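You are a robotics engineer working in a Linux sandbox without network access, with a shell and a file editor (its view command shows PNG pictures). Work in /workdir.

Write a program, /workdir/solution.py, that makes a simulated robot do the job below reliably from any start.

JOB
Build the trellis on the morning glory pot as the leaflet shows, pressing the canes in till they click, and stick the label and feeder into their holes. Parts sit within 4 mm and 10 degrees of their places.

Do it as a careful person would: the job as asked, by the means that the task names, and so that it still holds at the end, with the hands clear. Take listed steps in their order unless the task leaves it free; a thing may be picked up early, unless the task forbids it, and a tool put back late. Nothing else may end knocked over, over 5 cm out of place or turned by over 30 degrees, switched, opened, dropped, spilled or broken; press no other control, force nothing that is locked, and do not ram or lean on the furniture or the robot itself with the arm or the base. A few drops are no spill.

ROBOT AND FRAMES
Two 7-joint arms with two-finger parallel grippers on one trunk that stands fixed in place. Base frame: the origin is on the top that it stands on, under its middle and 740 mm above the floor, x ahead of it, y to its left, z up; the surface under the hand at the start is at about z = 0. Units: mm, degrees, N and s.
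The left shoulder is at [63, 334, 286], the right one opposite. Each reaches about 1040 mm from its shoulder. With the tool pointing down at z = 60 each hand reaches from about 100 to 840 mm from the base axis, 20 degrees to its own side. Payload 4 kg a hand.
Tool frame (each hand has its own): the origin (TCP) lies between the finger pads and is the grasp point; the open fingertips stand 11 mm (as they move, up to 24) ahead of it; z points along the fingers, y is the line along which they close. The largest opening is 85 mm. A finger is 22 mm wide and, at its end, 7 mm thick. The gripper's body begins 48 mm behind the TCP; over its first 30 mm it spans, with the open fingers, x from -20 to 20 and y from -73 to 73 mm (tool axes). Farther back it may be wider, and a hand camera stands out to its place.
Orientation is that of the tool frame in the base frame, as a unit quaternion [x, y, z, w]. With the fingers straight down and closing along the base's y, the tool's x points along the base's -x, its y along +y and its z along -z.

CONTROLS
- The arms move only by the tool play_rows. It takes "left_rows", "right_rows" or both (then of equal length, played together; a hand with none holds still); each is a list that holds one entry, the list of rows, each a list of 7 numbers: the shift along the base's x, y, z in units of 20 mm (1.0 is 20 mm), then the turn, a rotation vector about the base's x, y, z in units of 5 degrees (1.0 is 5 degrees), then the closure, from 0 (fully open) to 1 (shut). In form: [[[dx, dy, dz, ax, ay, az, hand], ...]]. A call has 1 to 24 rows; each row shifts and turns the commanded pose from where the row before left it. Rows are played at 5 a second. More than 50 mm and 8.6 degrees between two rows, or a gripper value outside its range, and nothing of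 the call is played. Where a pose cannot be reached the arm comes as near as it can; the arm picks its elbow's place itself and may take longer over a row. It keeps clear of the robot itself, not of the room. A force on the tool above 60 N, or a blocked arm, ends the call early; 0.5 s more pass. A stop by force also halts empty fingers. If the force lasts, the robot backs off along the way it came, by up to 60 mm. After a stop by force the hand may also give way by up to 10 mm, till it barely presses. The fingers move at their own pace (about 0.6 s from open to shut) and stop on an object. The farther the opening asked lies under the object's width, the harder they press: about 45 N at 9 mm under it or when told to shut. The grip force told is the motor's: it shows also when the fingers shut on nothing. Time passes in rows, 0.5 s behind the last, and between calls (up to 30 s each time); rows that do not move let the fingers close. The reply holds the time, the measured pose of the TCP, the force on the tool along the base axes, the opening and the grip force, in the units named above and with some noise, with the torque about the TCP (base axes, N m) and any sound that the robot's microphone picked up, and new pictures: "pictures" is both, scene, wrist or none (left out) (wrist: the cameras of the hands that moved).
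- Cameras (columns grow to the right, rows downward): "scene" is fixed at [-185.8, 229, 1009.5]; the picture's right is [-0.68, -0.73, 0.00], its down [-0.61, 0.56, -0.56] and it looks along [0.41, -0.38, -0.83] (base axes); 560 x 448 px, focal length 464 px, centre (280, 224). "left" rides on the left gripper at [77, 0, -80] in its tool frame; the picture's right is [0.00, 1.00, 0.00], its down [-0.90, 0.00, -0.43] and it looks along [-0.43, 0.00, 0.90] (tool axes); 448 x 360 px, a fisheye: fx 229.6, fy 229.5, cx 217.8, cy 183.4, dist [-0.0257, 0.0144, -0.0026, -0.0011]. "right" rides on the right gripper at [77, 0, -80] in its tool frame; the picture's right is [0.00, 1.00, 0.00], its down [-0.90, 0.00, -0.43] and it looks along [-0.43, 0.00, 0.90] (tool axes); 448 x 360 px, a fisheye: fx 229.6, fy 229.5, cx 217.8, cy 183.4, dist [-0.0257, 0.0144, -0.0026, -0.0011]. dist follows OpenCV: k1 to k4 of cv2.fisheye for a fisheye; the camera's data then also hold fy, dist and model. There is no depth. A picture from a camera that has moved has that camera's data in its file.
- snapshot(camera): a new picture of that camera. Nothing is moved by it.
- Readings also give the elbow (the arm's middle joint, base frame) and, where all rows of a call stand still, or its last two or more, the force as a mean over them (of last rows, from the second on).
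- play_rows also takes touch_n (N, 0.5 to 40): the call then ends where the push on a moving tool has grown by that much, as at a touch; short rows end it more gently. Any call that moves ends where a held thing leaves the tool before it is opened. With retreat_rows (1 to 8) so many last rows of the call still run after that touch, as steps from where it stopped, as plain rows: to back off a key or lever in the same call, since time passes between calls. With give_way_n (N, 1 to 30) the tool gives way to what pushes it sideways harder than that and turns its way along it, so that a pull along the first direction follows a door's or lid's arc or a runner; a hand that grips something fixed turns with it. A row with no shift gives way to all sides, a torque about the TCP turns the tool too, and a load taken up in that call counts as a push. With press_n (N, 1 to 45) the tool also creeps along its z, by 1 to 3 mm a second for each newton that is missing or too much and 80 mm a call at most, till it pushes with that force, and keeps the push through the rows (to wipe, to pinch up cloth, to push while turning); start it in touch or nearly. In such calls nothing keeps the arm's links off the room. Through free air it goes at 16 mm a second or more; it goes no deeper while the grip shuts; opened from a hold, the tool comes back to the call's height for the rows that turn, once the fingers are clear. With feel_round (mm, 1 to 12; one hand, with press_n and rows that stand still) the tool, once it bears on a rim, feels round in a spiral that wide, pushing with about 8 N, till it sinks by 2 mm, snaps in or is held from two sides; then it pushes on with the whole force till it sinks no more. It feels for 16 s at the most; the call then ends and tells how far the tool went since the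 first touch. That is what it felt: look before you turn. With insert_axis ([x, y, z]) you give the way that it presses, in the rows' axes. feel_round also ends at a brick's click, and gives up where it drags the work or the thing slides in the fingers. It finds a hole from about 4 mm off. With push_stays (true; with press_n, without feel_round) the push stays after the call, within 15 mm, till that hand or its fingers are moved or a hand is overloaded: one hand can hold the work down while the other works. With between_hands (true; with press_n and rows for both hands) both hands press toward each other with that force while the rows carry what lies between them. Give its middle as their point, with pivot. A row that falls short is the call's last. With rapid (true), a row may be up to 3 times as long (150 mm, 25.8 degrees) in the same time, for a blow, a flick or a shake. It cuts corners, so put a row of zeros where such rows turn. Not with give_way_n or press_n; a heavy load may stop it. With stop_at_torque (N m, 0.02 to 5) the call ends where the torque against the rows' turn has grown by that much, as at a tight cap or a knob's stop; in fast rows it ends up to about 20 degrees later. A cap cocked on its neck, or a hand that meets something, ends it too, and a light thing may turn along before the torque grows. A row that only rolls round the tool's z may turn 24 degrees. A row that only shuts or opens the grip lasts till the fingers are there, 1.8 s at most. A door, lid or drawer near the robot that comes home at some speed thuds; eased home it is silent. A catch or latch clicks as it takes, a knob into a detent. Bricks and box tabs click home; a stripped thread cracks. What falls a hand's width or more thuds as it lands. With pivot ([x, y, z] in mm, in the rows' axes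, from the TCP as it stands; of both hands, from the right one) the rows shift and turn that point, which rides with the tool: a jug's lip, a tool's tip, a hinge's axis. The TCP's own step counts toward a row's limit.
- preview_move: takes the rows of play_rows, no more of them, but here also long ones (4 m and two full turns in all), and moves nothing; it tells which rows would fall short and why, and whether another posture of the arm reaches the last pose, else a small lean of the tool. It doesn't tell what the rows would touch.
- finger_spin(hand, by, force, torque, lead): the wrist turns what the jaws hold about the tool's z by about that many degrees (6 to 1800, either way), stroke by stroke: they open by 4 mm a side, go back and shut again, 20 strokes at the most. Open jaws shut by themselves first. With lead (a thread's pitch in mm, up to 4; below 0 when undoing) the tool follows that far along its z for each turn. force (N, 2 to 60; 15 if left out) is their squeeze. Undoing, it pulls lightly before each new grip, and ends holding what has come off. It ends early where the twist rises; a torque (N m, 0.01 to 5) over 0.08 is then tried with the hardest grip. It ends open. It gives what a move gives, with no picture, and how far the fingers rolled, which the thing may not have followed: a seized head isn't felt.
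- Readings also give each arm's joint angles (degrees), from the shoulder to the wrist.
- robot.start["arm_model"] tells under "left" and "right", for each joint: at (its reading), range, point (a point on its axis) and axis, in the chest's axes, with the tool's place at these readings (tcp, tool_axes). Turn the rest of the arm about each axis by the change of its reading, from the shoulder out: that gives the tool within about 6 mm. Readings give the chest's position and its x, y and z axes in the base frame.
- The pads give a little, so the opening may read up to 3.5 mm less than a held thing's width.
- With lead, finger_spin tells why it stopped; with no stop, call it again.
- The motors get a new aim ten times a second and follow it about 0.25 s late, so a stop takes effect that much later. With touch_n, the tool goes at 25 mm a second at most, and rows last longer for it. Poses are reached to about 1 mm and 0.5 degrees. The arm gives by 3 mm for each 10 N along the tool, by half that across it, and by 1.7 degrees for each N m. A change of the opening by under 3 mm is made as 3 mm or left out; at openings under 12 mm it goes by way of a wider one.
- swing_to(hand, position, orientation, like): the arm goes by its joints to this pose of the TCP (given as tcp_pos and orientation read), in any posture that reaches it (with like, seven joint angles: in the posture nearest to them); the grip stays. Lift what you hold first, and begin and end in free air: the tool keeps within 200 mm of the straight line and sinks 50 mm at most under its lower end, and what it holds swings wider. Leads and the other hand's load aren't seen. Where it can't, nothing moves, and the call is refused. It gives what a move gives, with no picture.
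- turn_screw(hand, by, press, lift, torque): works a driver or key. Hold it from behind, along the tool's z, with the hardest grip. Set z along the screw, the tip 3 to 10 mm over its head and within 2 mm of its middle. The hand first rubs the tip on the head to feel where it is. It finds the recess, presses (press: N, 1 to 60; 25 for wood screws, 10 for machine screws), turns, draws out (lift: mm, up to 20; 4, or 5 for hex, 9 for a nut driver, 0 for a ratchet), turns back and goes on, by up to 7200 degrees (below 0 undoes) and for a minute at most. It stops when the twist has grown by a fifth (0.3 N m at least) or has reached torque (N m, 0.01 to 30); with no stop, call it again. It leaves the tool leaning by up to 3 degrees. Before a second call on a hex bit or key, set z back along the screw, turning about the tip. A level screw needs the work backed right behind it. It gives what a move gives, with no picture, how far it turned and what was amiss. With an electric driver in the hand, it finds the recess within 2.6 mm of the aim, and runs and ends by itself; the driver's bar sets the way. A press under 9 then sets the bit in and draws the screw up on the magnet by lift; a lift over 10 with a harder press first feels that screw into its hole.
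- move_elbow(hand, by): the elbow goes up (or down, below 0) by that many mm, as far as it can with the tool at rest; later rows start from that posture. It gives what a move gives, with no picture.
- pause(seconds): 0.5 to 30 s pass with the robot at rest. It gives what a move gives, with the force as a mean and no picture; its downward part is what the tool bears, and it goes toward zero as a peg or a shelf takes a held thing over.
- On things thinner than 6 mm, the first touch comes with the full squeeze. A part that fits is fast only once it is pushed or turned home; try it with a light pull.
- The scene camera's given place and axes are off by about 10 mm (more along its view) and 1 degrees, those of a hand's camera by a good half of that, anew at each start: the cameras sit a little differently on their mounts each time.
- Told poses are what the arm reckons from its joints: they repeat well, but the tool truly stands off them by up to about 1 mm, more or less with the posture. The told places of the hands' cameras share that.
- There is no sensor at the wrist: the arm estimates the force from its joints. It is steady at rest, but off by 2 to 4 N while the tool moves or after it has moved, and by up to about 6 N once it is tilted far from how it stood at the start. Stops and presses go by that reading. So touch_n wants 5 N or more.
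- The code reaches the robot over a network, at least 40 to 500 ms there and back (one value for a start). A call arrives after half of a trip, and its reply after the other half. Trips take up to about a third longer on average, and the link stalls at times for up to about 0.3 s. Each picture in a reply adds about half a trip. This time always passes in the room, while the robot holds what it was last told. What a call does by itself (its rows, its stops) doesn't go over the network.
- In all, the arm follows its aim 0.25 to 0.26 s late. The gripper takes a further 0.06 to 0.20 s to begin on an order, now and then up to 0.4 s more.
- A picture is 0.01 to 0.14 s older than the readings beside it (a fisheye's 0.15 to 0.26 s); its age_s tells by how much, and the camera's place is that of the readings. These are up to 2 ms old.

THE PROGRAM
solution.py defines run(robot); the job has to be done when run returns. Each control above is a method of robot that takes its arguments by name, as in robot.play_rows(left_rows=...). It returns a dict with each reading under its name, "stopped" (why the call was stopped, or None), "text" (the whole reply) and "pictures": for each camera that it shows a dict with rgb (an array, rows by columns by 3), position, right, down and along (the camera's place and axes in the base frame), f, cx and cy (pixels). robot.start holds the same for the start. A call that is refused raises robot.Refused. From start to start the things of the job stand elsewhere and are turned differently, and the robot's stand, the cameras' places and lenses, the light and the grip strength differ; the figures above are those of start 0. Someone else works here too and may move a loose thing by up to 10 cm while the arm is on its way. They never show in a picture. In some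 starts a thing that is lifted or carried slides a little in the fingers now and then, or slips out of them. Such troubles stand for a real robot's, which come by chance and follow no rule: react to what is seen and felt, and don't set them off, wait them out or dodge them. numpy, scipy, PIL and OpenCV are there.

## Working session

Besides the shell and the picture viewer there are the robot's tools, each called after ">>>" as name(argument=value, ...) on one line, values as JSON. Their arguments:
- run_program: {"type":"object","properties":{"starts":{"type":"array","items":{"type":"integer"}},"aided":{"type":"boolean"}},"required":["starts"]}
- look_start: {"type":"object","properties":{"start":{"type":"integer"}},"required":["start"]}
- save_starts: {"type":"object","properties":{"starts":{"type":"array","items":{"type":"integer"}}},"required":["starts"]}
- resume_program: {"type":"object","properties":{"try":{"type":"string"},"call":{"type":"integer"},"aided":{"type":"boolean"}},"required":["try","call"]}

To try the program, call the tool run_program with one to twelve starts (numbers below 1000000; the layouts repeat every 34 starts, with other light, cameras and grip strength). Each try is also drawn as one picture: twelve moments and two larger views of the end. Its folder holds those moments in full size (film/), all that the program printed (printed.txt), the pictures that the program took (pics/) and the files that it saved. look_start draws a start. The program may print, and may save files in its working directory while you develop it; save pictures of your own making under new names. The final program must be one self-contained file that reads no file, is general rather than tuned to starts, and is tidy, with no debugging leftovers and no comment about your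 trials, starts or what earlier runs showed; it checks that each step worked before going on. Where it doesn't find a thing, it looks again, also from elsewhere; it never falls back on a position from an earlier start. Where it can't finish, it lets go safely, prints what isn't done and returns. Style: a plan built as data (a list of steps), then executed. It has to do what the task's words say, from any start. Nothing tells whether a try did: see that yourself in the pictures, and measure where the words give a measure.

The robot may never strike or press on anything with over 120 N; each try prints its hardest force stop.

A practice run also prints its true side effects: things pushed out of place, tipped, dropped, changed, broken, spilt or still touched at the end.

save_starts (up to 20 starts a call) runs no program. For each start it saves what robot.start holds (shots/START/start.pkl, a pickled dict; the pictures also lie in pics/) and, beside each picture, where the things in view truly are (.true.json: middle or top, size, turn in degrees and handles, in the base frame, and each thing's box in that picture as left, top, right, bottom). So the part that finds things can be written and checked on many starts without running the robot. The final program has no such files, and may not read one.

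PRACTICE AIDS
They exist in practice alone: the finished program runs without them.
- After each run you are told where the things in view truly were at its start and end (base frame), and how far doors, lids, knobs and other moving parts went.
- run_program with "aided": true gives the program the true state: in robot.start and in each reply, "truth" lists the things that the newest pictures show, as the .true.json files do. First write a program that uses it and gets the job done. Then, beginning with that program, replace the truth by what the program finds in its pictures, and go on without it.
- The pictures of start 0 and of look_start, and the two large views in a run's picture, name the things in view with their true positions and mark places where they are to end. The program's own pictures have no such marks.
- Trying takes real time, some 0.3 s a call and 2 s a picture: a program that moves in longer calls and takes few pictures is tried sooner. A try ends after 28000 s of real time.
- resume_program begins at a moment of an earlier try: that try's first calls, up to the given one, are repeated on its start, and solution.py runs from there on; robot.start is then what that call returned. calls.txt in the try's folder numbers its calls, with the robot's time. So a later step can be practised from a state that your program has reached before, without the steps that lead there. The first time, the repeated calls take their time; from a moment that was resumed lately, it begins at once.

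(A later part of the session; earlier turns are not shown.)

```bash
cd /workdir && wc -l src/*.py && cat dev/sum.sh && ls runs/035_start12 | head -50
```

```text
   92 src/a_head.py
  259 src/b_arm.py
  314 src/c_vision.py
  111 src/d_find.py
  132 src/e_hand.py
  228 src/f_cell.py
  452 src/g_job.py
 1588 total
#!/bin/sh
# compact summary of runs: troubles, slides, pecks
for d in "$@"; do echo "#### $d"; awk '
/^=== step/{st=$3; next}
/measure (label|feeder|cane|yellow|red)/{ s=$0; sub(/.*moved \[ */,"",s); sub(/\].*/,"",s); n=split(s,a," "); m=sqrt(a[1]^2+a[2]^2+a[3]^2); r=sqrt(a[4]^2+a[5]^2+a[6]^2); if(r>2||m>6) printf "  s%s slide %s %s %.0fmm %.0fdeg\n",st,$3,$5,m,r; next}
/stopped in row.*force on the tool changed/{t[st]++}
/MOVED/{ if(mv++<6) print "  s" st substr($0,1,110); next}
/left the tool|passed its limit|thud/{ s=$0; sub(/F\[.*w[0-9.]*\/[0-9.-]*/,"",s); print "  s" st substr(s,1,150); next}
/^  eyes/{print "  s" st $0; next}
/^[a-z].*: /{print "  s" st " " substr($0,index($0,": ")+2); next}
/^RESULT|^Traceback|Error/{print}
END{printf "  touches"; for(i=1;i<=10;i++) printf " %d",t[i]; print ""}' /workdir/runs/$d/printed.txt; done
calls.txt
film
film.png
log.pkl
pics
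printed.txt
solution.py
state0.pkl
state1.pkl
state2.pkl
state3.pkl
state4.pkl
state5.pkl
state6.pkl
state7.pkl
state8.pkl
state9.pkl
trouble577.pkl
trouble594.pkl
trouble609.pkl
trouble624.pkl
trouble639.pkl
trouble657.pkl
trouble677.pkl
trouble697.pkl
trouble718.pkl
trouble739.pkl
```

```bash
cd /workdir && cat src/g_job.py
```

```text
# ---------------------------------------------------------------- how each part is handled

GATE, HOVER, LIFT, NEAR = 50.0, 18.0, 120.0, 50.0   # heights above the mouth (two) and above the grasp (two)
ROOM_TO_PICK, ROOM_TO_RELEASE, PRESS_OPENING, ATTEMPTS = 20.0, 12.0, 40.0, 10
PECKS = [np.zeros(3)] + [1.7 * direction(azimuth, 0) for azimuth in (0, 120, 240, 60, 180, 300)]   # where to feel for a hole
PRESS_ROUNDS = ((0, 24), (1.5, 24), (2.5, 32), (3.5, 40))   # circle that eases a stuck hoop, force on each hand


@dataclass(frozen=True)
class Handling:
    grasps: dict        # for each width between the fingers: (cost, tool pose in the part's frame)
    turns: list         # (cost, angle) by which the fitted part may be turned
    depth: float        # how far it travels from first meeting its place
    push: float = 0.0   # force that takes it home
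    clicks: bool = False


def pinch(contact, reach, tilt=0.0):
    """The tool pose that grips at contact, reach mm ahead of the TCP, along its z and closing along its y."""
    return contact @ turn(Y, tilt) @ shift(z=-reach)


DOWN = turn(Y, 180)
LABEL_FACES = [(0.3 * abs(tilt), pinch(shift(z=LABEL_LENGTH - 10) @ turn(Z, yaw) @ DOWN, 14, tilt))
               for yaw in (90, 270) for tilt in range(-45, 46, 15)]
LABEL_EDGES = [(150 + 0.5 * tilt, pinch(shift(-2, 0, 76), 21.5, -90 - tilt) @ shift(-11) @ turn(Z, flip))
               for flip in (0, 180) for tilt in range(0, 61, 15)]
FEEDER_GRASPS = [(0.3 * abs(tilt) + reach - 10, pinch(shift(z=FEEDER_LENGTH - 16) @ turn(Z, yaw) @ DOWN, reach, tilt))
                 for yaw in range(0, 360, 30) for slant, reach in ((0, 10), (25, 10), (50, 10), (55, 18), (90, 15))
                 for tilt in {slant, -slant}]
CANE_GRASPS = [(0.4 * (abs(tilt) + abs(height - 196)) + 0.6 * abs(roll),
                pinch(shift(z=height) @ turn(Z, roll) @ turn(Y, -90) @ turn(Z, flip), 18, tilt))
               for height in (196, 180, 160) for flip in (0, 180) for tilt in (0, 20, -20, 40, -40) for roll in (0, 20, -20)]
HOOP_GRASPS = [(abs(tilt), pinch(frame(corner(a + off, 6)) @ turn(Z, a + off + flip) @ DOWN, 24.5 if tilt else 20, tilt))
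               for a in CORNERS for off in (38, 45, 52) for flip in (90, 270) for tilt in (0, 25, -25)]
QUARTERS, ANY_TURN = [(0, a) for a in range(0, 360, 90)], [(0, a) for a in range(0, 360, 15)]

HANDLING = {
    "label": Handling({3: LABEL_FACES, 50: LABEL_EDGES}, [(0, 0), (30, 180)], 30, push=12),
    "feeder": Handling({22: FEEDER_GRASPS}, ANY_TURN, 30, push=12),
    "cane": Handling({10: CANE_GRASPS}, ANY_TURN, RIM_TOP - SOCKET_FLOOR, 40, clicks=True),
    "yellow": Handling({6: HOOP_GRASPS}, QUARTERS, 17),
    "red": Handling({6: HOOP_GRASPS}, QUARTERS, 8),
}

# Ways in which a part may have slid between the pads, in the tool frame; the likeliest first.
SLIDES = [shift(x, 0, 15 + z) @ turn(Y, tilt) @ shift(z=-15)
          for x, z in ((0, 0), (10, 0), (-10, 0), (0, 8)) for tilt in (0, 4, -4, 8, -8, 12, -12, 17, -17, 25, -25)]


def picking(pose, grasp):
    return [raised(pose @ grasp, LIFT), pose @ grasp]


def fitting(kind, seat, grasp):
    """The tool's poses: over the seat, with the part home, and drawn back."""
    home, depth = seat @ grasp, HANDLING[kind].depth
    return [raised(home, depth + GATE), home, home @ shift(z=-70)]


def fitting_options(kind, seat, grasp):
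    return [(cost, fitting(kind, seat @ turn(Z, angle), grasp)) for cost, angle in HANDLING[kind].turns]


def pressing(azimuth, slant, flip):
    """The tool pose, in a hoop's frame, at which the foremost edges of both fingers rest on the hoop."""
    return (turn(Z, azimuth) @ shift(91, 0, HOOP_HEIGHT) @ turn(Y, 180 + slant)
            @ shift(11 * np.sign(slant), 0, -22.5) @ turn(Z, flip))


# ---------------------------------------------------------------- the job

class Builder:
    """Carries out the steps of the plan."""

    def __init__(self, robot):
        self.cell, self.last_seen = Cell(robot), {}

    def survey(self):
        """Finds the tall things, calibrates both cameras, then finds the parts."""
        cell, ahead = self.cell, np.array([400.0, 0, 0])
        views = list(cell.first_views)
        for name in ("pot", "leaflet"):
            if name not in cell.things and not cell.spot(name, views):
                cell.search(name, ahead)
        cell.floor = ABOVE_SMALL_PARTS
        for hand in reversed(cell.by_distance(cell.things["pot"][:3, 3])):
            if not hand.camera.calibrated:
                views += cell.calibrate(hand)
        cell.measure_table(cell.first_views)
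        cell.spot("leaflet", cell.first_views)
        for kind in HANDLING:
            if not cell.spot(kind, cell.first_views) and not cell.spot(kind, views[2:]):
                cell.search(kind, cell.things["pot"][:3, 3])
            self.last_seen[kind] = middle(kind, cell.things[kind])
        del cell.things["cane"]
        cell.set_holder()
        cell.floor = ABOVE_FLAT_PARTS

    def install(self, name, seat):
        """Fetches a part, unless a hand has it, fits it to its seat on the pot and checks the result."""
        hand = next((hand for hand in self.cell.hands if hand.load == name), None) or self.fetch(name, seat)
        seat = self.present(hand, seat)
        (self.thread if name in HOOPS else self.press_home)(hand, seat)
        self.let_go(hand)
        if name not in HOOPS:
            self.check_seated(self.cell.other(hand), name, seat)

    # ------------------------------------------------ fetching

    def sight(self, name):
        """Finds the loose part and returns a close picture of it, taken from its side."""
        cell, kind = self.cell, kind_of(name)
        for _ in range(3):
            target = self.last_seen[kind]
            face = cell.things[name][:3, 0] if kind == "label" and name in cell.things else None
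            for hand in cell.by_distance(target):
                try:
                    cell.park(cell.other(hand))
                    view = cell.look_at(hand, target, (270, 320, 380) if kind in HOOPS + ("cane",) else (200, 250, 320),
                                        (55, 45, 68, 80), [target + 10 * Z], seen=name,
                                        dislike=lambda way: 0 if face is None else 80 * (1 - abs(way @ face)))
                except Trouble:
                    continue
                if cell.spot(name, [view], fallen=True):
                    self.last_seen[kind] = middle(kind, cell.things[name])
                    if kind == "label" and cell.spot("feeder", [view]):
                        cell.set_holder()
                    return view
                break
            cell.things.pop(name, None)
            cell.search(name, target, fallen=True)
            self.last_seen[kind] = middle(kind, cell.things[name])
        raise Trouble(f"the {name} can't be seen from close by")

    def best_grasp(self, hand, name, seat, span):
        """The cost of the grasp that serves this hand best both to pick the part and to fit it, and that grasp."""
        cell, kind = self.cell, kind_of(name)
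        grasps, picks, best = HANDLING[kind].grasps[span], {}, (np.inf, None)
        options = [(cost, picking(cell.things[name], grasp)) for cost, grasp in grasps]
        for cost, which, _ in cell.work_space(hand, span + ROOM_TO_PICK, name).rank(options, hand.joints):
            picks.setdefault(which, cost)
        space = cell.work_space(hand, span + ROOM_TO_RELEASE, name, True)
        for which, cost in list(picks.items())[:24]:
            grasp = grasps[which][1]
            fits = cost < best[0] and space.rank(fitting_options(kind, cell.things["pot"] @ seat, grasp), hand.joints, 2)
            if fits and cost + fits[0][0] < best[0]:
                best = cost + fits[0][0], grasp
        return best

    def reach_over(self, name, seat):
        """Brings the better placed hand over the part; returns it and its grasp."""
        cell = self.cell
        choices = [(*self.best_grasp(hand, name, seat, span), hand, span)
                   for hand in cell.hands for span in HANDLING[kind_of(name)].grasps]
        for _, grasp, hand, span in sorted(choices, key=lambda choice: choice[0]):
            if grasp is not None:
                with suppress(NoWay):
                    cell.park(cell.other(hand))
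                    hand.open_to(span + ROOM_TO_PICK)
                    way = [(0, picking(cell.things[name], grasp))]
                    cell.travel(hand, cell.work_space(hand, span + ROOM_TO_PICK, name).rank(way, hand.joints))
                    hand.span = span
                    return hand, grasp
        raise Trouble(f"no hand can both pick and fit the {name}")

    def fetch(self, name, seat):
        cell, kind = self.cell, kind_of(name)
        side_view, pose = self.sight(name), cell.things[name]
        hand, grasp = self.reach_over(name, seat)
        if hand.feel_to(raised(pose @ grasp, NEAR)) > 3:
            raise Trouble(f"something is in the way to the {name}")
        part = refine([side_view, cell.look(hand)], kind, pose, 5, 3 if kind == "cane" else 0.3)
        if part.support < 0.4 or (apart(part.pose, pose) > (12, 8)).any():
            raise Trouble(f"the {name} is not as it was seen")
        hand.line(raised(part.pose @ grasp, NEAR - 15), 10)
        if hand.feel_to(part.pose @ grasp) > 4:
            raise Trouble(f"the fingers don't get round the {name}")
        hand.open_to(0)
        hand.load, hand.grasp, hand.source = name, inverse(part.pose) @ hand.pose, part.pose
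        hand.check_grip()
        hand.line(raised(hand.aim, 40), 8)
        hand.line(raised(hand.aim, LIFT - 40))
        hand.check_grip()
        return hand

    # ------------------------------------------------ fitting

    def home(self, hand, seat, height=0.0):
        """The tool's pose with its part that high above the seat."""
        return raised(self.cell.things["pot"] @ seat @ hand.grasp, height)

    def present(self, hand, seat):
        """Holds the part over its seat and measures both with the other hand; returns the seat, turned to suit."""
        cell, kind = self.cell, kind_of(hand.load)
        handling, watcher = HANDLING[kind], cell.other(hand)
        cell.park(watcher)
        options = fitting_options(kind, cell.things["pot"] @ seat, hand.grasp)
        which = cell.travel(hand, cell.work_space(hand, hand.span + ROOM_TO_RELEASE, hand.load, True).rank(options, hand.joints, 2))
        hand.check_grip()
        seat, hand.planned = seat @ turn(Z, handling.turns[which][1]), options[which][1][1:]
        if kind not in HOOPS and hand.feel_to(self.home(hand, seat, handling.depth + HOVER)) > 3:
            raise Trouble(f"the {hand.load} touches too early")
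        mouth = carry(cell.things["pot"] @ seat, handling.depth * Z)
        watcher.open_to(FULL_OPENING)
        if kind in HOOPS:
            views = cell.look_round(watcher, mouth + 10 * Z, 2, 55, (230, 270, 320, 380), (35, 25, 50, 20))
        else:
            views = cell.look_round(watcher, mouth + 28 * Z, 2, 65, (170, 210, 260, 320), (35, 25, 50), [mouth + 21 * Z, mouth + 58 * Z])
        hand.check_grip()
        if hand.pose[2, 2] < -0.7:
            views.append(cell.look(hand))
        pot, = fit(views, [Guess("pot", cell.things["pot"], (15, 15, 1, 0, 0, 8))], stray=1.5)
        if pot.support > 0.5:
            cell.set_pot(pot.pose)
        if self.measure(hand, views).support < 0.4:
            cell.pot_astray = not cell.spot("pot", views)
            raise Trouble("the pot has moved")
        self.check_course(hand, seat)
        return seat

    def measure(self, hand, views):
        """Finds how the part really sits in the hand, as against the pot. Returns the fit of the pot."""
        pot, kind, fits = self.cell.things["pot"], kind_of(hand.load), []
        for slide in SLIDES:
            base = Guess("tips", pot, (4, 4, 1, 0, 0, 2)) if kind in HOOPS else Guess("pot", pot, (4, 4, 1, 0, 0, 2))
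            part = Guess(kind, hand.pose @ slide @ inverse(hand.grasp), (8, 8, 8, 5, 5, 4 if kind in HOOPS + ("label",) else 0))
            fits.append(fit(views, [base, part], 6, stray=1.0))
            if part.support > 0.75 or (kind in HOOPS and part.shares[0] > 0.85):
                break
        base, part = max(fits, key=lambda pair: pair[1].votes)
        note("measure", (base, part))
        if (part.shares[0] if kind in HOOPS else part.support) < 0.5:
            raise Trouble(f"the {hand.load} can't be made out in the hand")
        hand.grasp = inverse((pot @ inverse(base.pose) if base.shares[0] > 0.4 else np.eye(4)) @ part.pose) @ hand.pose
        return base

    def check_course(self, hand, seat):
        if (apart(self.home(hand, seat), hand.planned[0]) > (20, 6)).any():
            raise Trouble(f"the {hand.load} has slid in the fingers, or the pot has shifted")

    def press_home(self, hand, seat):
        """Lowers a stake or cane into its hole, feeling for it if need be, and presses it home."""
        handling, clicks = HANDLING[kind_of(hand.load)], hand.clicks
        for aside in PECKS:
            mouth = frame(aside) @ self.home(hand, seat, handling.depth)
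            hand.line(raised(mouth, HOVER - 6), 6)
            hand.steer(raised(mouth, 4), 3)
            hand.rest()
            unloaded, bottom = hand.force[2], raised(hand.aim, -handling.depth - 7)
            if hand.feel_to(raised(hand.aim, -14), 1.5) < 3 and (hand.feel_to(bottom) < 9 or hand.clicks > clicks):
                break
            hand.line(raised(hand.aim, mouth[2, 3] + 6 - hand.aim[2, 3]), 6)
        else:
            raise Trouble(f"the {hand.load} doesn't go in")
        for _ in range(16):
            if hand.force[2] - unloaded > handling.push or hand.clicks > clicks:
                break
            hand.line(raised(hand.aim, -2), 1)
        if handling.clicks and hand.clicks == clicks:
            raise Trouble(f"the {hand.load} doesn't click")
        hand.line(raised(hand.aim, hand.pose[2, 3] - hand.aim[2, 3]))

    def thread(self, hand, seat):
        """Lowers a hoop's eyes over the tips of the canes, looking again after each stage."""
        cell, depth = self.cell, HANDLING[hand.load].depth
        hand.line(self.home(hand, seat, depth + GATE - 8), 6)
        for height in (HOVER, 6):
            hand.steer(self.home(hand, seat, depth + height), 3)
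            self.measure(hand, list(map(cell.look, cell.hands)))
            self.check_course(hand, seat)
        hand.steer(self.home(hand, seat, depth + 3), 3)
        hand.feel_to(raised(hand.aim, -depth - 3), 2)
        self.measure(hand, list(map(cell.look, cell.hands)))
        eyes = carry(inverse(cell.things["pot"]) @ hand.pose @ inverse(hand.grasp), [corner(a, 0) for a in CORNERS])
        aside, above = np.linalg.norm(np.abs(eyes[:, :2]) - corner(45, 0)[:2], axis=1), eyes[:, 2] - CANE_TOP
        note("eyes", (aside, above))
        if (aside + 1.5 * (above > 0)).max() > 4.5 or above.min() > 0 or above.max() > 12:
            raise Trouble(f"the {hand.load} hoop's eyes are not over the tips")

    def push_down(self, name, height):
        """Pushes a threaded hoop down to that height with both hands, for it jams when it tilts."""
        cell, hoop = self.cell, self.cell.things[name]
        place = shift(*cell.things["pot"][:2, 3], height) @ turn(Z, heading(hoop[:2, 0]))
        rise = max(carry(hoop, corner(a, 0))[2] for a in CORNERS) - height
        homes = self.flank(name, place, CANE_TOP + 15 - height)
        for hand, home in homes.items():
            hand.feel_to(raised(home, rise + 6))
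        cell.hands[0].rest()
        unloaded = np.array([hand.force[2] for hand in homes])
        for radius, limit in PRESS_ROUNDS:
            if radius:
                self.ease(homes, place, radius)
            reached = self.bear_down(homes, unloaded, limit)
            if reached < 3:
                break
        play_together({hand: [np.eye(6)[2] * 10] * 4 for hand in homes}, touch_n=30)
        cell.things[name] = raised(place, max(reached, 0))
        if reached > 3:
            raise Trouble(f"the {name} hoop jams")
        self.check_seated(cell.hands[1], name, inverse(cell.things["pot"]) @ place)

    def flank(self, name, place, height):
        """Brings the hands over opposite sides of a hoop; returns their poses with the hoop at its place."""
        cell, pairs = self.cell, []
        spaces = {hand: cell.work_space(hand, PRESS_OPENING, name) for hand in cell.hands}
        for side, off in itertools.product(range(0, 360, 90), (0, 15, -15)):
            ways = []
            for (hand, space), azimuth in zip(spaces.items(), (side + off, side + off + 180)):
                stances = [(0.15 * slant, place @ pressing(azimuth, slant, flip)) for slant in range(0, 76, 15) for flip in (0, 180)]
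                ranked = space.rank([(cost, [raised(home, height), home]) for cost, home in stances], hand.joints, 2)
                ways.append([(cost, stances[which][1], q, hand.arm.balls(q[None], space.hand_balls)) for cost, which, q in ranked[:20]])
            gaps = [(ball_gap(*left[3], *right[3])[0], left, right) for left, right in itertools.product(*ways)]
            rated = [(abs(off) + left[0] + right[0] + max(50 - gap, 0), left, right) for gap, left, right in gaps if gap > 20]
            pairs += sorted(rated, key=lambda pair: pair[0])[:1]
        note("pairs", [(round(p[0]), [round(angle_between(w[1][:3, 2], -Z)) for w in p[1:]]) for p in sorted(pairs, key=lambda pair: pair[0])])
        for _, *ways in sorted(pairs, key=lambda pair: pair[0]):
            with suppress(NoWay):
                cell.park(cell.hands[1])
                for hand, (cost, _, q, _) in zip(cell.hands, ways):
                    hand.open_to(PRESS_OPENING)
                    cell.travel(hand, [(cost, 0, q)])
                return {hand: way[1] for hand, way in zip(cell.hands, ways)}
        raise Trouble(f"the hands can't get at both sides of the {name} hoop")

    @staticmethod
    def bear_down(homes, unloaded, limit):
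        """Sinks both hands at one level until they bear firmly at their homes or are stuck; returns how high they are."""
        level = np.inf
        for _ in range(90):
            before, level = level, np.mean([hand.pose[2, 3] - home[2, 3] for hand, home in homes.items()])
            pushes = [hand.force[2] for hand in homes] - unloaded
            note("bear", ([hand.pose[2, 3] - home[2, 3] for hand, home in homes.items()], pushes))
            if pushes.max() > limit or (level < 1 and before - level < 0.7 and pushes.min() > 10) or level < -6:
                break
            drop = 8 if level > 10 and before - level > 1.5 else 3
            play_together({hand: [STEER_GAIN * step_between(hand.pose, raised(home, level - drop)) / 2] * 2
                           for hand, home in homes.items()})
        return level

    @staticmethod
    def ease(hands, place, radius):
        """Takes nearly all load off a hoop and moves it round in circles, with a little twist."""
        play_together({hand: [step_between(hand.aim, raised(hand.pose, -2.5))] for hand in hands})
        phases = np.linspace(0, 720, 24)
        sizes = radius * np.minimum(np.minimum(phases, phases[::-1]) / 90, 1)
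        moves = [place @ frame(size * direction(phase, 0)) @ turn(Z, 0.3 * size * np.sin(np.radians(1.5 * phase))) @ inverse(place)
                 for phase, size in zip(phases, sizes)]
        play_together({hand: [step_between(a @ hand.aim, b @ hand.aim) for a, b in zip(moves, moves[1:])] for hand in hands})

    def let_go(self, hand):
        self.cell.things[hand.load] = hand.pose @ inverse(hand.grasp)
        hand.open_to(hand.span + ROOM_TO_RELEASE)
        hand.load, hand.planned, hand.free_height = None, [], 0.0
        hand.line(hand.aim @ shift(z=-70), 15)

    def check_seated(self, watcher, name, seat):
        """Looks, if need be from several sides, whether the part stands in its seat."""
        cell, kind = self.cell, kind_of(name)
        views = [cell.look(watcher)]
        while True:
            place = cell.things["pot"] @ seat
            part, = fit(views[-1:], [Guess(kind, place, (1, 1, 8, 3, 3, 2), 0 if kind in HOOPS else RIM_TOP + 2)], 4)
            note("seated", [part])
            if part.support > 0.5 and (apart(part.pose, place) < (4, 8)).all():
                cell.seats[name] = seat
                return cell.set_pot(cell.things["pot"])
            if len(views) == 4:
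                raise Trouble(f"the {name} doesn't sit in its place")
            cell.park(cell.other(watcher))
            views += cell.look_round(watcher, middle(kind, place), 1, 50, (260, 320, 380), (35, 50, 25), earlier=views)
            cell.spot("pot", views[-1:])

    # ------------------------------------------------ ending

    def recover(self):
        """Backs out of whatever went wrong; a hand that has lost its part opens."""
        cell = self.cell
        for hand in cell.hands:
            hand.planned = []
            hand.rest()
            if hand.load and not hand.holds:
                cell.things.pop(hand.load, None)
                self.last_seen[kind_of(hand.load)] = (hand.pose @ inverse(hand.grasp))[:3, 3] * [1, 1, 0]
                hand.load = None
                hand.open_to(hand.span + ROOM_TO_PICK)
            if hand.free_height > hand.pose[2, 3] + 3:
                hand.line(raised(hand.aim, 4))
                hand.feel_to(raised(hand.aim, hand.free_height - hand.aim[2, 3]))
        if cell.pot_astray:
            cell.search("pot", cell.things["pot"][:3, 3])

    def put_back(self, hand):
        """Sets the held part down where it came from, or else on whatever lies below."""
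        cell = self.cell
        with suppress(NoWay):
            cell.park(cell.other(hand))
            space = cell.work_space(hand, hand.span + ROOM_TO_RELEASE, hand.load)
            cell.travel(hand, space.rank([(0, [raised(hand.source @ hand.grasp, height) for height in (LIFT, NEAR)])], hand.joints))
        hand.feel_to(raised(hand.aim, -hand.aim[2, 3]))
        self.let_go(hand)

    def withdraw(self):
        for hand in self.cell.hands:
            if hand.load:
                self.put_back(hand)
        for hand in self.cell.hands:
            self.cell.park(hand)


@dataclass(frozen=True)
class Step:
    title: str
    action: object
    arguments: tuple = ()


PLAN = [
    Step("find the pot and the parts", Builder.survey),
    Step("stick the label into its slot", Builder.install, ("label", frame(LABEL_HOLE) @ shift(z=-HANDLING["label"].depth))),
    Step("stick the feeder into its hole", Builder.install, ("feeder", frame(FEEDER_HOLE) @ shift(z=-HANDLING["feeder"].depth))),
    *(Step(f"press cane {number} into its socket", Builder.install, (f"cane {number}", frame(corner(angle, SOCKET_FLOOR))))
      for number, angle in enumerate((315, 45, 225, 135), 1)),
    Step("thread the yellow hoop on the canes", Builder.install, ("yellow", shift(z=CANE_TOP - HANDLING["yellow"].depth))),
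    Step("push the yellow hoop down to the collars", Builder.push_down, ("yellow", SOCKET_FLOOR + CANE_COLLAR)),
    Step("thread the red hoop on the tips", Builder.install, ("red", shift(z=CANE_TOP - HANDLING["red"].depth))),
    Step("push the red hoop down to the shoulders", Builder.push_down, ("red", SOCKET_FLOOR + CANE_SHOULDER)),
    Step("take the hands clear", Builder.withdraw),
]


def carry_out(builder, step):
    """Tries a step until it has worked; tells whether it has."""
    for _ in range(ATTEMPTS):
        try:
            step.action(builder, *step.arguments)
            return True
        except Trouble as trouble:
            print(f"{step.title}: {trouble}")
            with suppress(Trouble):
                builder.recover()
    return False


def run(robot):
    builder = Builder(robot)
    for number, step in enumerate(PLAN):
        if not carry_out(builder, step):
            carry_out(builder, PLAN[-1])
            print("Not done: " + "; ".join(left.title for left in PLAN[number:-1] or [step]) + ".")
            return
    print("The trellis is built.")
```

```bash
cd /workdir && cat src/a_head.py src/b_arm.py
```

```text
"""Builds the morning glory trellis: label, feeder, four canes, yellow hoop, red hoop.

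Poses are 4 x 4 matrices in the base frame; lengths are in mm, angles in degrees.
"""
import copy
import itertools
from contextlib import suppress
from dataclasses import dataclass, replace
from functools import reduce

import cv2
import numpy as np
from scipy.sparse import csr_matrix
from scipy.sparse.csgraph import dijkstra
from scipy.spatial.transform import Rotation

X, Y, Z = np.eye(3)


class Trouble(Exception):
    """Something did not go as meant; the step may be tried again."""


class NoWay(Trouble):
    """A move was refused or found no free path; nothing has moved."""


# ---------------------------------------------------------------- geometry

def unit(v):
    return v / (np.linalg.norm(v, axis=-1, keepdims=True) + 1e-12)


def frame(place=(0, 0, 0), axes=np.eye(3)):
    pose = np.eye(4)
    pose[:3, :3], pose[:3, 3] = axes, place
    return pose


def shift(x=0.0, y=0.0, z=0.0):
    return frame((x, y, z))


def turn(axis, angle):
    return frame(axes=Rotation.from_rotvec(axis * angle, degrees=True).as_matrix())


def nudge(six):
    """The pose given by a shift and a rotation vector."""
    return frame(six[:3], cv2.Rodrigues(np.radians(six[3:6]))[0])


def inverse(pose):
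    return frame(-pose[:3, 3] @ pose[:3, :3], pose[:3, :3].T)


def carry(pose, points):
    return np.asarray(points, float) @ pose[:3, :3].T + pose[:3, 3]


def raised(pose, by):
    return shift(z=by) @ pose


def heading(v):
    return np.degrees(np.arctan2(v[1], v[0]))


def angle_between(a, b):
    return np.degrees(np.arccos(np.clip(unit(a) @ unit(b), -1, 1)))


def step_between(a, b):
    """Shift and rotation vector, in base axes, that lead from pose a to pose b."""
    spin = Rotation.from_matrix(b[:3, :3] @ a[:3, :3].T).as_rotvec(degrees=True)
    return np.r_[b[:3, 3] - a[:3, 3], spin]


def stepped(pose, step):
    return frame(pose[:3, 3] + step[:3], nudge(step)[:3, :3] @ pose[:3, :3])


def apart(a, b):
    """Distance and angle between two poses."""
    return np.linalg.norm(step_between(a, b).reshape(2, 3), axis=1)


def direction(azimuth, elevation):
    a, e = np.radians([azimuth, elevation])
    return np.array([np.cos(a) * np.cos(e), np.sin(a) * np.cos(e), np.sin(e)])


# ---------------------------------------------------------------- arm model and path planning

JOINT_LIMIT = np.array([160, 115, 160, 138, 160, 110, 152.0])
LEAST_ELBOW_BEND = 14
JOINT_WEIGHT = np.array([1, 1, 0.7, 0.8, 0.4, 0.5, 0.25])
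SWING_MARGINS = (25, 25, 18, 12, 12)    # room left round a swing; less if no way is found
RANDOM = np.random.default_rng(0)


def spin_about(axis, angles):
    """Rotation matrices about one axis, for an array of angles in radians."""
    k = np.cross(np.eye(3), axis)
    return (np.eye(3) + np.sin(angles)[:, None, None] * k
            + (1 - np.cos(angles))[:, None, None] * (k @ k))


def zyz(matrices):
    """Both sets of z-y-z Euler angles of each rotation matrix."""
    m = matrices
    first = np.stack([np.arctan2(m[:, 1, 2], m[:, 0, 2]), np.arccos(np.clip(m[:, 2, 2], -1, 1)),
                      np.arctan2(m[:, 2, 1], -m[:, 2, 0])], 1)
    return first, first * [1, -1, 1] + [np.pi, 0, np.pi]


def gripper_balls(opening):
    """Balls (x, y, z, radius) that cover the hand, in the tool frame."""
    wide, ahead = opening / 85, 13 * np.sqrt(max(0, 1 - (opening / 85) ** 2))
    pad = opening / 2 + 4
    balls = [(0, 0, z, 45) for z in (-145, -185, -225, -265)]
    balls += [(0, 0, -110, 41), (0, 0, -75, 27), (85, 0, -98, 26), (55, 0, -115, 20)]
    for side in (1, -1):
        balls += [(side * 5.5, s * pad, ahead + z, 6) for s in (1, -1) for z in (5, -6, -17)]
        balls += [(0, side * (pad + 9), ahead - 38, 17),
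                  (0, side * (38 + 20 * wide), -47 - 17 * wide, 16),
                  (0, side * (50 + 8 * wide), -66 - 20 * wide, 16)]
    return np.array(balls, float)


class Arm:
    """Kinematics of one arm, worked out for many postures at once."""

    def __init__(self, model, chest):
        self.points, self.axes = carry(chest, model["point"]), unit(np.array(model["axis"]) @ chest[:3, :3].T)
        tool = Rotation.from_matrix(np.array(model["tool_axes"]).T).as_matrix()
        self.tool = chest @ frame(model["tcp"], tool)
        tools, points, axes = self.chain(-np.array([model["at"]]))
        self.tool, self.points, self.axes = tools[0], points[0], axes[0]
        up, across = self.axes[0] * np.sign(self.axes[0, 2]), self.axes[1]
        self.upright = np.column_stack([np.cross(across, up), across, up])
        self.signs = np.sign((self.axes * np.array([up, across] * 3 + [up])).sum(1))
        self.shoulder = self.points[0] + up * ((self.points[1] - self.points[0]) @ up)
        self.lengths = np.diff(np.vstack([self.points[[1, 3, 5]], self.tool[:3, 3]]) @ up)

    def chain(self, q):
        """Tool poses, joint points and joint axes."""
        axes, origin = np.tile(np.eye(3), (len(q), 1, 1)), np.zeros((len(q), 3))
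        points, joint_axes = [], []
        for point, axis, angles in zip(self.points, self.axes, np.radians(q).T):
            points.append(axes @ point + origin)
            joint_axes.append(axes @ axis)
            axes = axes @ spin_about(axis, angles)
            origin = points[-1] - axes @ point
        tools = np.tile(np.eye(4), (len(q), 1, 1))
        tools[:, :3, :3], tools[:, :3, 3] = axes, origin
        return tools @ self.tool, np.stack(points, 1), np.stack(joint_axes, 1)

    def follow(self, q, goals, rounds=2):
        """Least joint motion toward the goal poses, as the robot makes it; also what is left."""
        for _ in range(rounds + 1):
            tools, points, axes = self.chain(q)
            spin = 0.5 * np.cross(tools[:, :3, :3], goals[:, :3, :3], axis=1).sum(2)
            error = np.hstack([(goals[:, :3, 3] - tools[:, :3, 3]) / 1000, spin])
            jac = np.concatenate([np.cross(axes, tools[:, None, :3, 3] - points) / 1000, axes], 2)
            normal = jac.transpose(0, 2, 1) @ jac + 1e-5 * np.eye(6)
            q = q + np.degrees(jac @ np.linalg.solve(normal, error[..., None]))[..., 0]
        return q, np.linalg.norm(error, axis=1) * 1000

    def postures(self, goals, swivels):
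        """Postures that reach the goals: goal number, elbow swivel and joint angles of each."""
        which = np.repeat(np.arange(len(goals)), len(swivels))
        swivel = np.tile(swivels, len(goals))
        upper, fore, hand = self.lengths
        reach = goals[which, :3, 3] - hand * goals[which, :3, 2] - self.shoulder
        far, ahead = np.linalg.norm(reach, axis=1), unit(reach)
        along = np.clip((far ** 2 + upper ** 2 - fore ** 2) / (2 * far * upper), -1, 0.999)
        side = unit(np.cross(Z, ahead))
        s = np.radians(swivel)[:, None]
        out = np.cos(s) * np.cross(ahead, side) + np.sin(s) * side
        arm_z = along[:, None] * ahead + np.sqrt(1 - along ** 2)[:, None] * out
        arm_y = self.signs[3] * np.cross(out, ahead)
        arm = np.stack([np.cross(arm_y, arm_z), arm_y, arm_z], 2)
        bend = self.signs[3] * np.arccos(np.clip((far ** 2 - upper ** 2 - fore ** 2) / (2 * upper * fore), -1, 1))
        wrist = ((arm @ spin_about(Y, bend)).transpose(0, 2, 1) @ goals[which, :3, :3]
                 @ self.tool[:3, :3].T @ self.upright)
        q = np.vstack([np.column_stack([a, bend, b]) for a in zyz(self.upright.T @ arm) for b in zyz(wrist)])
        q = (np.degrees(q) * self.signs + 180) % 360 - 180
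        which, swivel = np.tile(which, 4), np.tile(swivel, 4)
        keep = self.slack(q) > -8
        q, left = self.follow(q[keep], goals[which[keep]], 4)
        good = (left < 0.5) & (self.slack(q) > 0)
        return which[keep][good], swivel[keep][good], q[good]

    @staticmethod
    def slack(q):
        """How many degrees the postures stay off the joint limits."""
        return np.minimum((JOINT_LIMIT - np.abs(q)).min(1), q[:, 3] - LEAST_ELBOW_BEND)

    def balls(self, q, hand_balls):
        """Centres and radii of balls that cover upper arm (5), elbow and forearm (9) and hand."""
        tools, points, axes = self.chain(q)
        shoulder, elbow, wrist = points[:, 1], points[:, 3], points[:, 5]
        links = ([shoulder + f * (elbow - shoulder) for f in (0.25, 0.4, 0.55, 0.7, 0.85)]
                 + [elbow + s * axes[:, 3] for s in (28, -28)]
                 + [elbow + f * (wrist - elbow) for f in (0.17, 0.33, 0.5, 0.67, 0.83)]
                 + [wrist + s * axes[:, 5] for s in (24, -24)])
        hand = hand_balls[:, :3] @ tools[:, :3, :3].transpose(0, 2, 1) + tools[:, None, :3, 3]
        radii = np.r_[[54] * 5, [50] * 2, [48] * 5, [44] * 2, hand_balls[:, 3]]
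        return np.concatenate([np.stack(links, 1), hand], 1), radii


def block(pose, top, half=(0, 0), radius=0):
    """An obstacle that stands on the table: an upright box with rounded corners."""
    return (pose[0, 3], pose[1, 3], np.radians(heading(pose[:2, 0])), *half, radius, top)


def ball_gap(a, a_radii, b, b_radii):
    squares = (a ** 2).sum(-1)[..., None] + (b ** 2).sum(-1)[..., None, :] - 2 * a @ np.swapaxes(b, -1, -2)
    return (np.sqrt(np.maximum(squares, 0)) - a_radii[:, None] - b_radii).min((-1, -2))


@dataclass
class Space:
    """What one arm has to keep clear of."""
    arm: Arm
    hand_balls: np.ndarray
    blocks: list
    walls: tuple
    floor: float
    other_arm: tuple = None
    room: np.ndarray = None     # points that are better left free

    def gaps(self, centres):
        """Distance of points from the blocks, the walls and the floor."""
        x, y, z = np.moveaxis(centres, -1, 0)
        gap = np.minimum(np.minimum(self.walls[0] - x, y - self.walls[1]), z - self.floor)
        for bx, by, yaw, half_x, half_y, radius, top in self.blocks:
            c, s = np.cos(yaw), np.sin(yaw)
            u = np.maximum(np.abs(c * (x - bx) + s * (y - by)) - half_x, 0)
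            v = np.maximum(np.abs(c * (y - by) - s * (x - bx)) - half_y, 0)
            beside, above = np.hypot(u, v) - radius, z - top
            outside = np.hypot(np.maximum(beside, 0), np.maximum(above, 0))
            gap = np.minimum(gap, outside + np.minimum(np.maximum(beside, above), 0))
        return gap

    def clearance(self, q):
        """Least distance of each posture from anything: (arm links, hand)."""
        centres, radii = self.arm.balls(q, self.hand_balls)
        gaps = self.gaps(centres) - radii
        column = self.arm.shoulder - np.outer([0, 70, 140, 210], Z)
        links = np.minimum(gaps[:, :14].min(1), ball_gap(centres[:, 9:], radii[9:], column, np.full(4, 60)))
        links = np.minimum(links, ball_gap(centres[:, 14:], radii[14:], centres[:, :9], radii[:9]) + 15)
        if self.other_arm is not None:
            links = np.minimum(links, ball_gap(centres, radii, *self.other_arm))
        return links, gaps[:, 14:].min(1)

    def rank(self, options, now, least=0.0):
        """Rates ways of making straight moves through poses. Options are (cost, poses).

        Returns (cost, option number, first posture) of all that work, the best first.
        """
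        paths = np.array([poses for _, poses in options])
        swivels = np.arange(-75, 76, 15.0)
        which, swivel, first = self.arm.postures(paths[:, 0], swivels)
        if len(paths) == 1 and np.abs(step_between(self.arm.chain(now[None])[0][0], paths[0, 0])).max() < 3:
            which, swivel, first = np.r_[which, 0], np.r_[swivel, 0], np.vstack([first, now])
        cost = (np.array([c for c, _ in options])[which] + 0.004 * swivel ** 2
                + 0.08 * np.linalg.norm((first - now) * JOINT_WEIGHT, axis=1))
        stages = [paths[:, 0]]
        for a, b in zip(paths.transpose(1, 0, 2, 3), paths.transpose(1, 0, 2, 3)[1:]):
            count = int(np.linalg.norm(b[:, :3, 3] - a[:, :3, 3], axis=1).max() // 25) + 1
            stages += [a + (b - a) * k / count for k in range(1, count + 1)]
        q, worst = first, np.zeros(len(first))
        for goals in stages:
            if not len(q):
                return []
            moved, left = self.arm.follow(q, goals[which])
            (links, hand), slack = self.clearance(moved), self.arm.slack(moved)
            worst = np.maximum(worst, 0.6 * np.maximum(60 - links, 0) + 1.5 * np.maximum(12 - hand, 0)
                               + 0.8 * np.maximum(18 - slack, 0) + np.maximum(20 - np.abs(moved[:, 5]), 0))
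            keep = ((left < 1) & (links > least + 12) & (hand > least) & (slack > 0)
                    & (np.abs(moved - q).max(1) < 15))
            which, cost, worst, first, q = which[keep], cost[keep], worst[keep], first[keep], moved[keep]
        cost = cost + worst
        if self.room is not None and len(q):
            centres, radii = self.arm.balls(q, self.hand_balls)
            cost += 0.4 * np.maximum(200 - ball_gap(centres, radii, self.room, np.zeros(len(self.room))), 0)
        return [(cost[i], which[i], first[i]) for i in np.argsort(cost)]

    def route(self, start, goals, costs, margin):
        """The best of the goal postures that can be reached, and the postures on the way; or None.

        Between these the joints can turn evenly without anything being touched.
        """
        def gap(q):
            return np.minimum(*self.clearance(q))

        ends = np.vstack([start, goals])
        end_gaps = np.minimum(gap(ends) - 2, margin)

        def free(q):
            off = np.abs((q[:, None] - ends) * JOINT_WEIGHT).sum(2)
            return gap(q) >= np.minimum((end_gaps + 0.5 * off).min(1), margin)

        def free_between(a, b):
            q = np.linspace(a, b, int(np.abs((b - a) * JOINT_WEIGHT).sum() / 1.5) + 2)
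            return free(q[::8]).all() and free(q).all()

        if free_between(start, goals[0]):
            return 0, [goals[0]]
        nodes, q = [ends], ends
        for level in range(1, 9):
            tools = self.arm.chain(q)[0]
            tools[:, :3, 3] += 25 * Z - 15 * tools[:, :3, 2]
            q = self.arm.follow(q, tools)[0]
            nodes += [q] if level in (2, 5, 8) else [q[:1]]
        nodes = np.vstack(nodes)
        share = RANDOM.uniform(size=(900, 1))
        nodes = np.vstack([nodes, start + RANDOM.normal(size=(60, 7)) * 6 / JOINT_WEIGHT,
                           share * q[0] + (1 - share) * nodes[RANDOM.integers(len(nodes), size=900)]
                           + RANDOM.normal(size=(900, 7)) * RANDOM.uniform(3, 35, (900, 1))])
        keep = (self.arm.slack(nodes) > 0) & free(nodes)
        keep[:len(ends)] = True
        nodes = nodes[keep][:360]
        far = np.linalg.norm((nodes[:, None] - nodes) * JOINT_WEIGHT, axis=2)
        linked = far <= np.sort(far, 1)[:, [min(14, len(far) - 1)]]
        linked[0, :len(ends)] = True
        length = csr_matrix((linked | linked.T) * (0.06 * far + 1))
        checked = set()
        for _ in range(500):
            total, before = dijkstra(length, indices=0, return_predecessors=True)
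            path = [1 + np.argmin(total[1:len(ends)] + costs)]
            if not np.isfinite(total[path[0]]):
                break
            while path[-1] != 0:
                path.append(before[path[-1]])
            for a, b in zip(path, path[1:]):
                if (a, b) not in checked and not free_between(nodes[a], nodes[b]):
                    length[a, b] = length[b, a] = np.inf
                    break
                checked.add((a, b))
            else:
                way = [0]
                while way[-1] != path[0]:
                    ahead = path[:path.index(way[-1])]
                    way.append(next(n for n in ahead if n == ahead[-1] or free_between(nodes[way[-1]], nodes[n])))
                return path[0] - 1, list(nodes[way[1:]])
        return None
```

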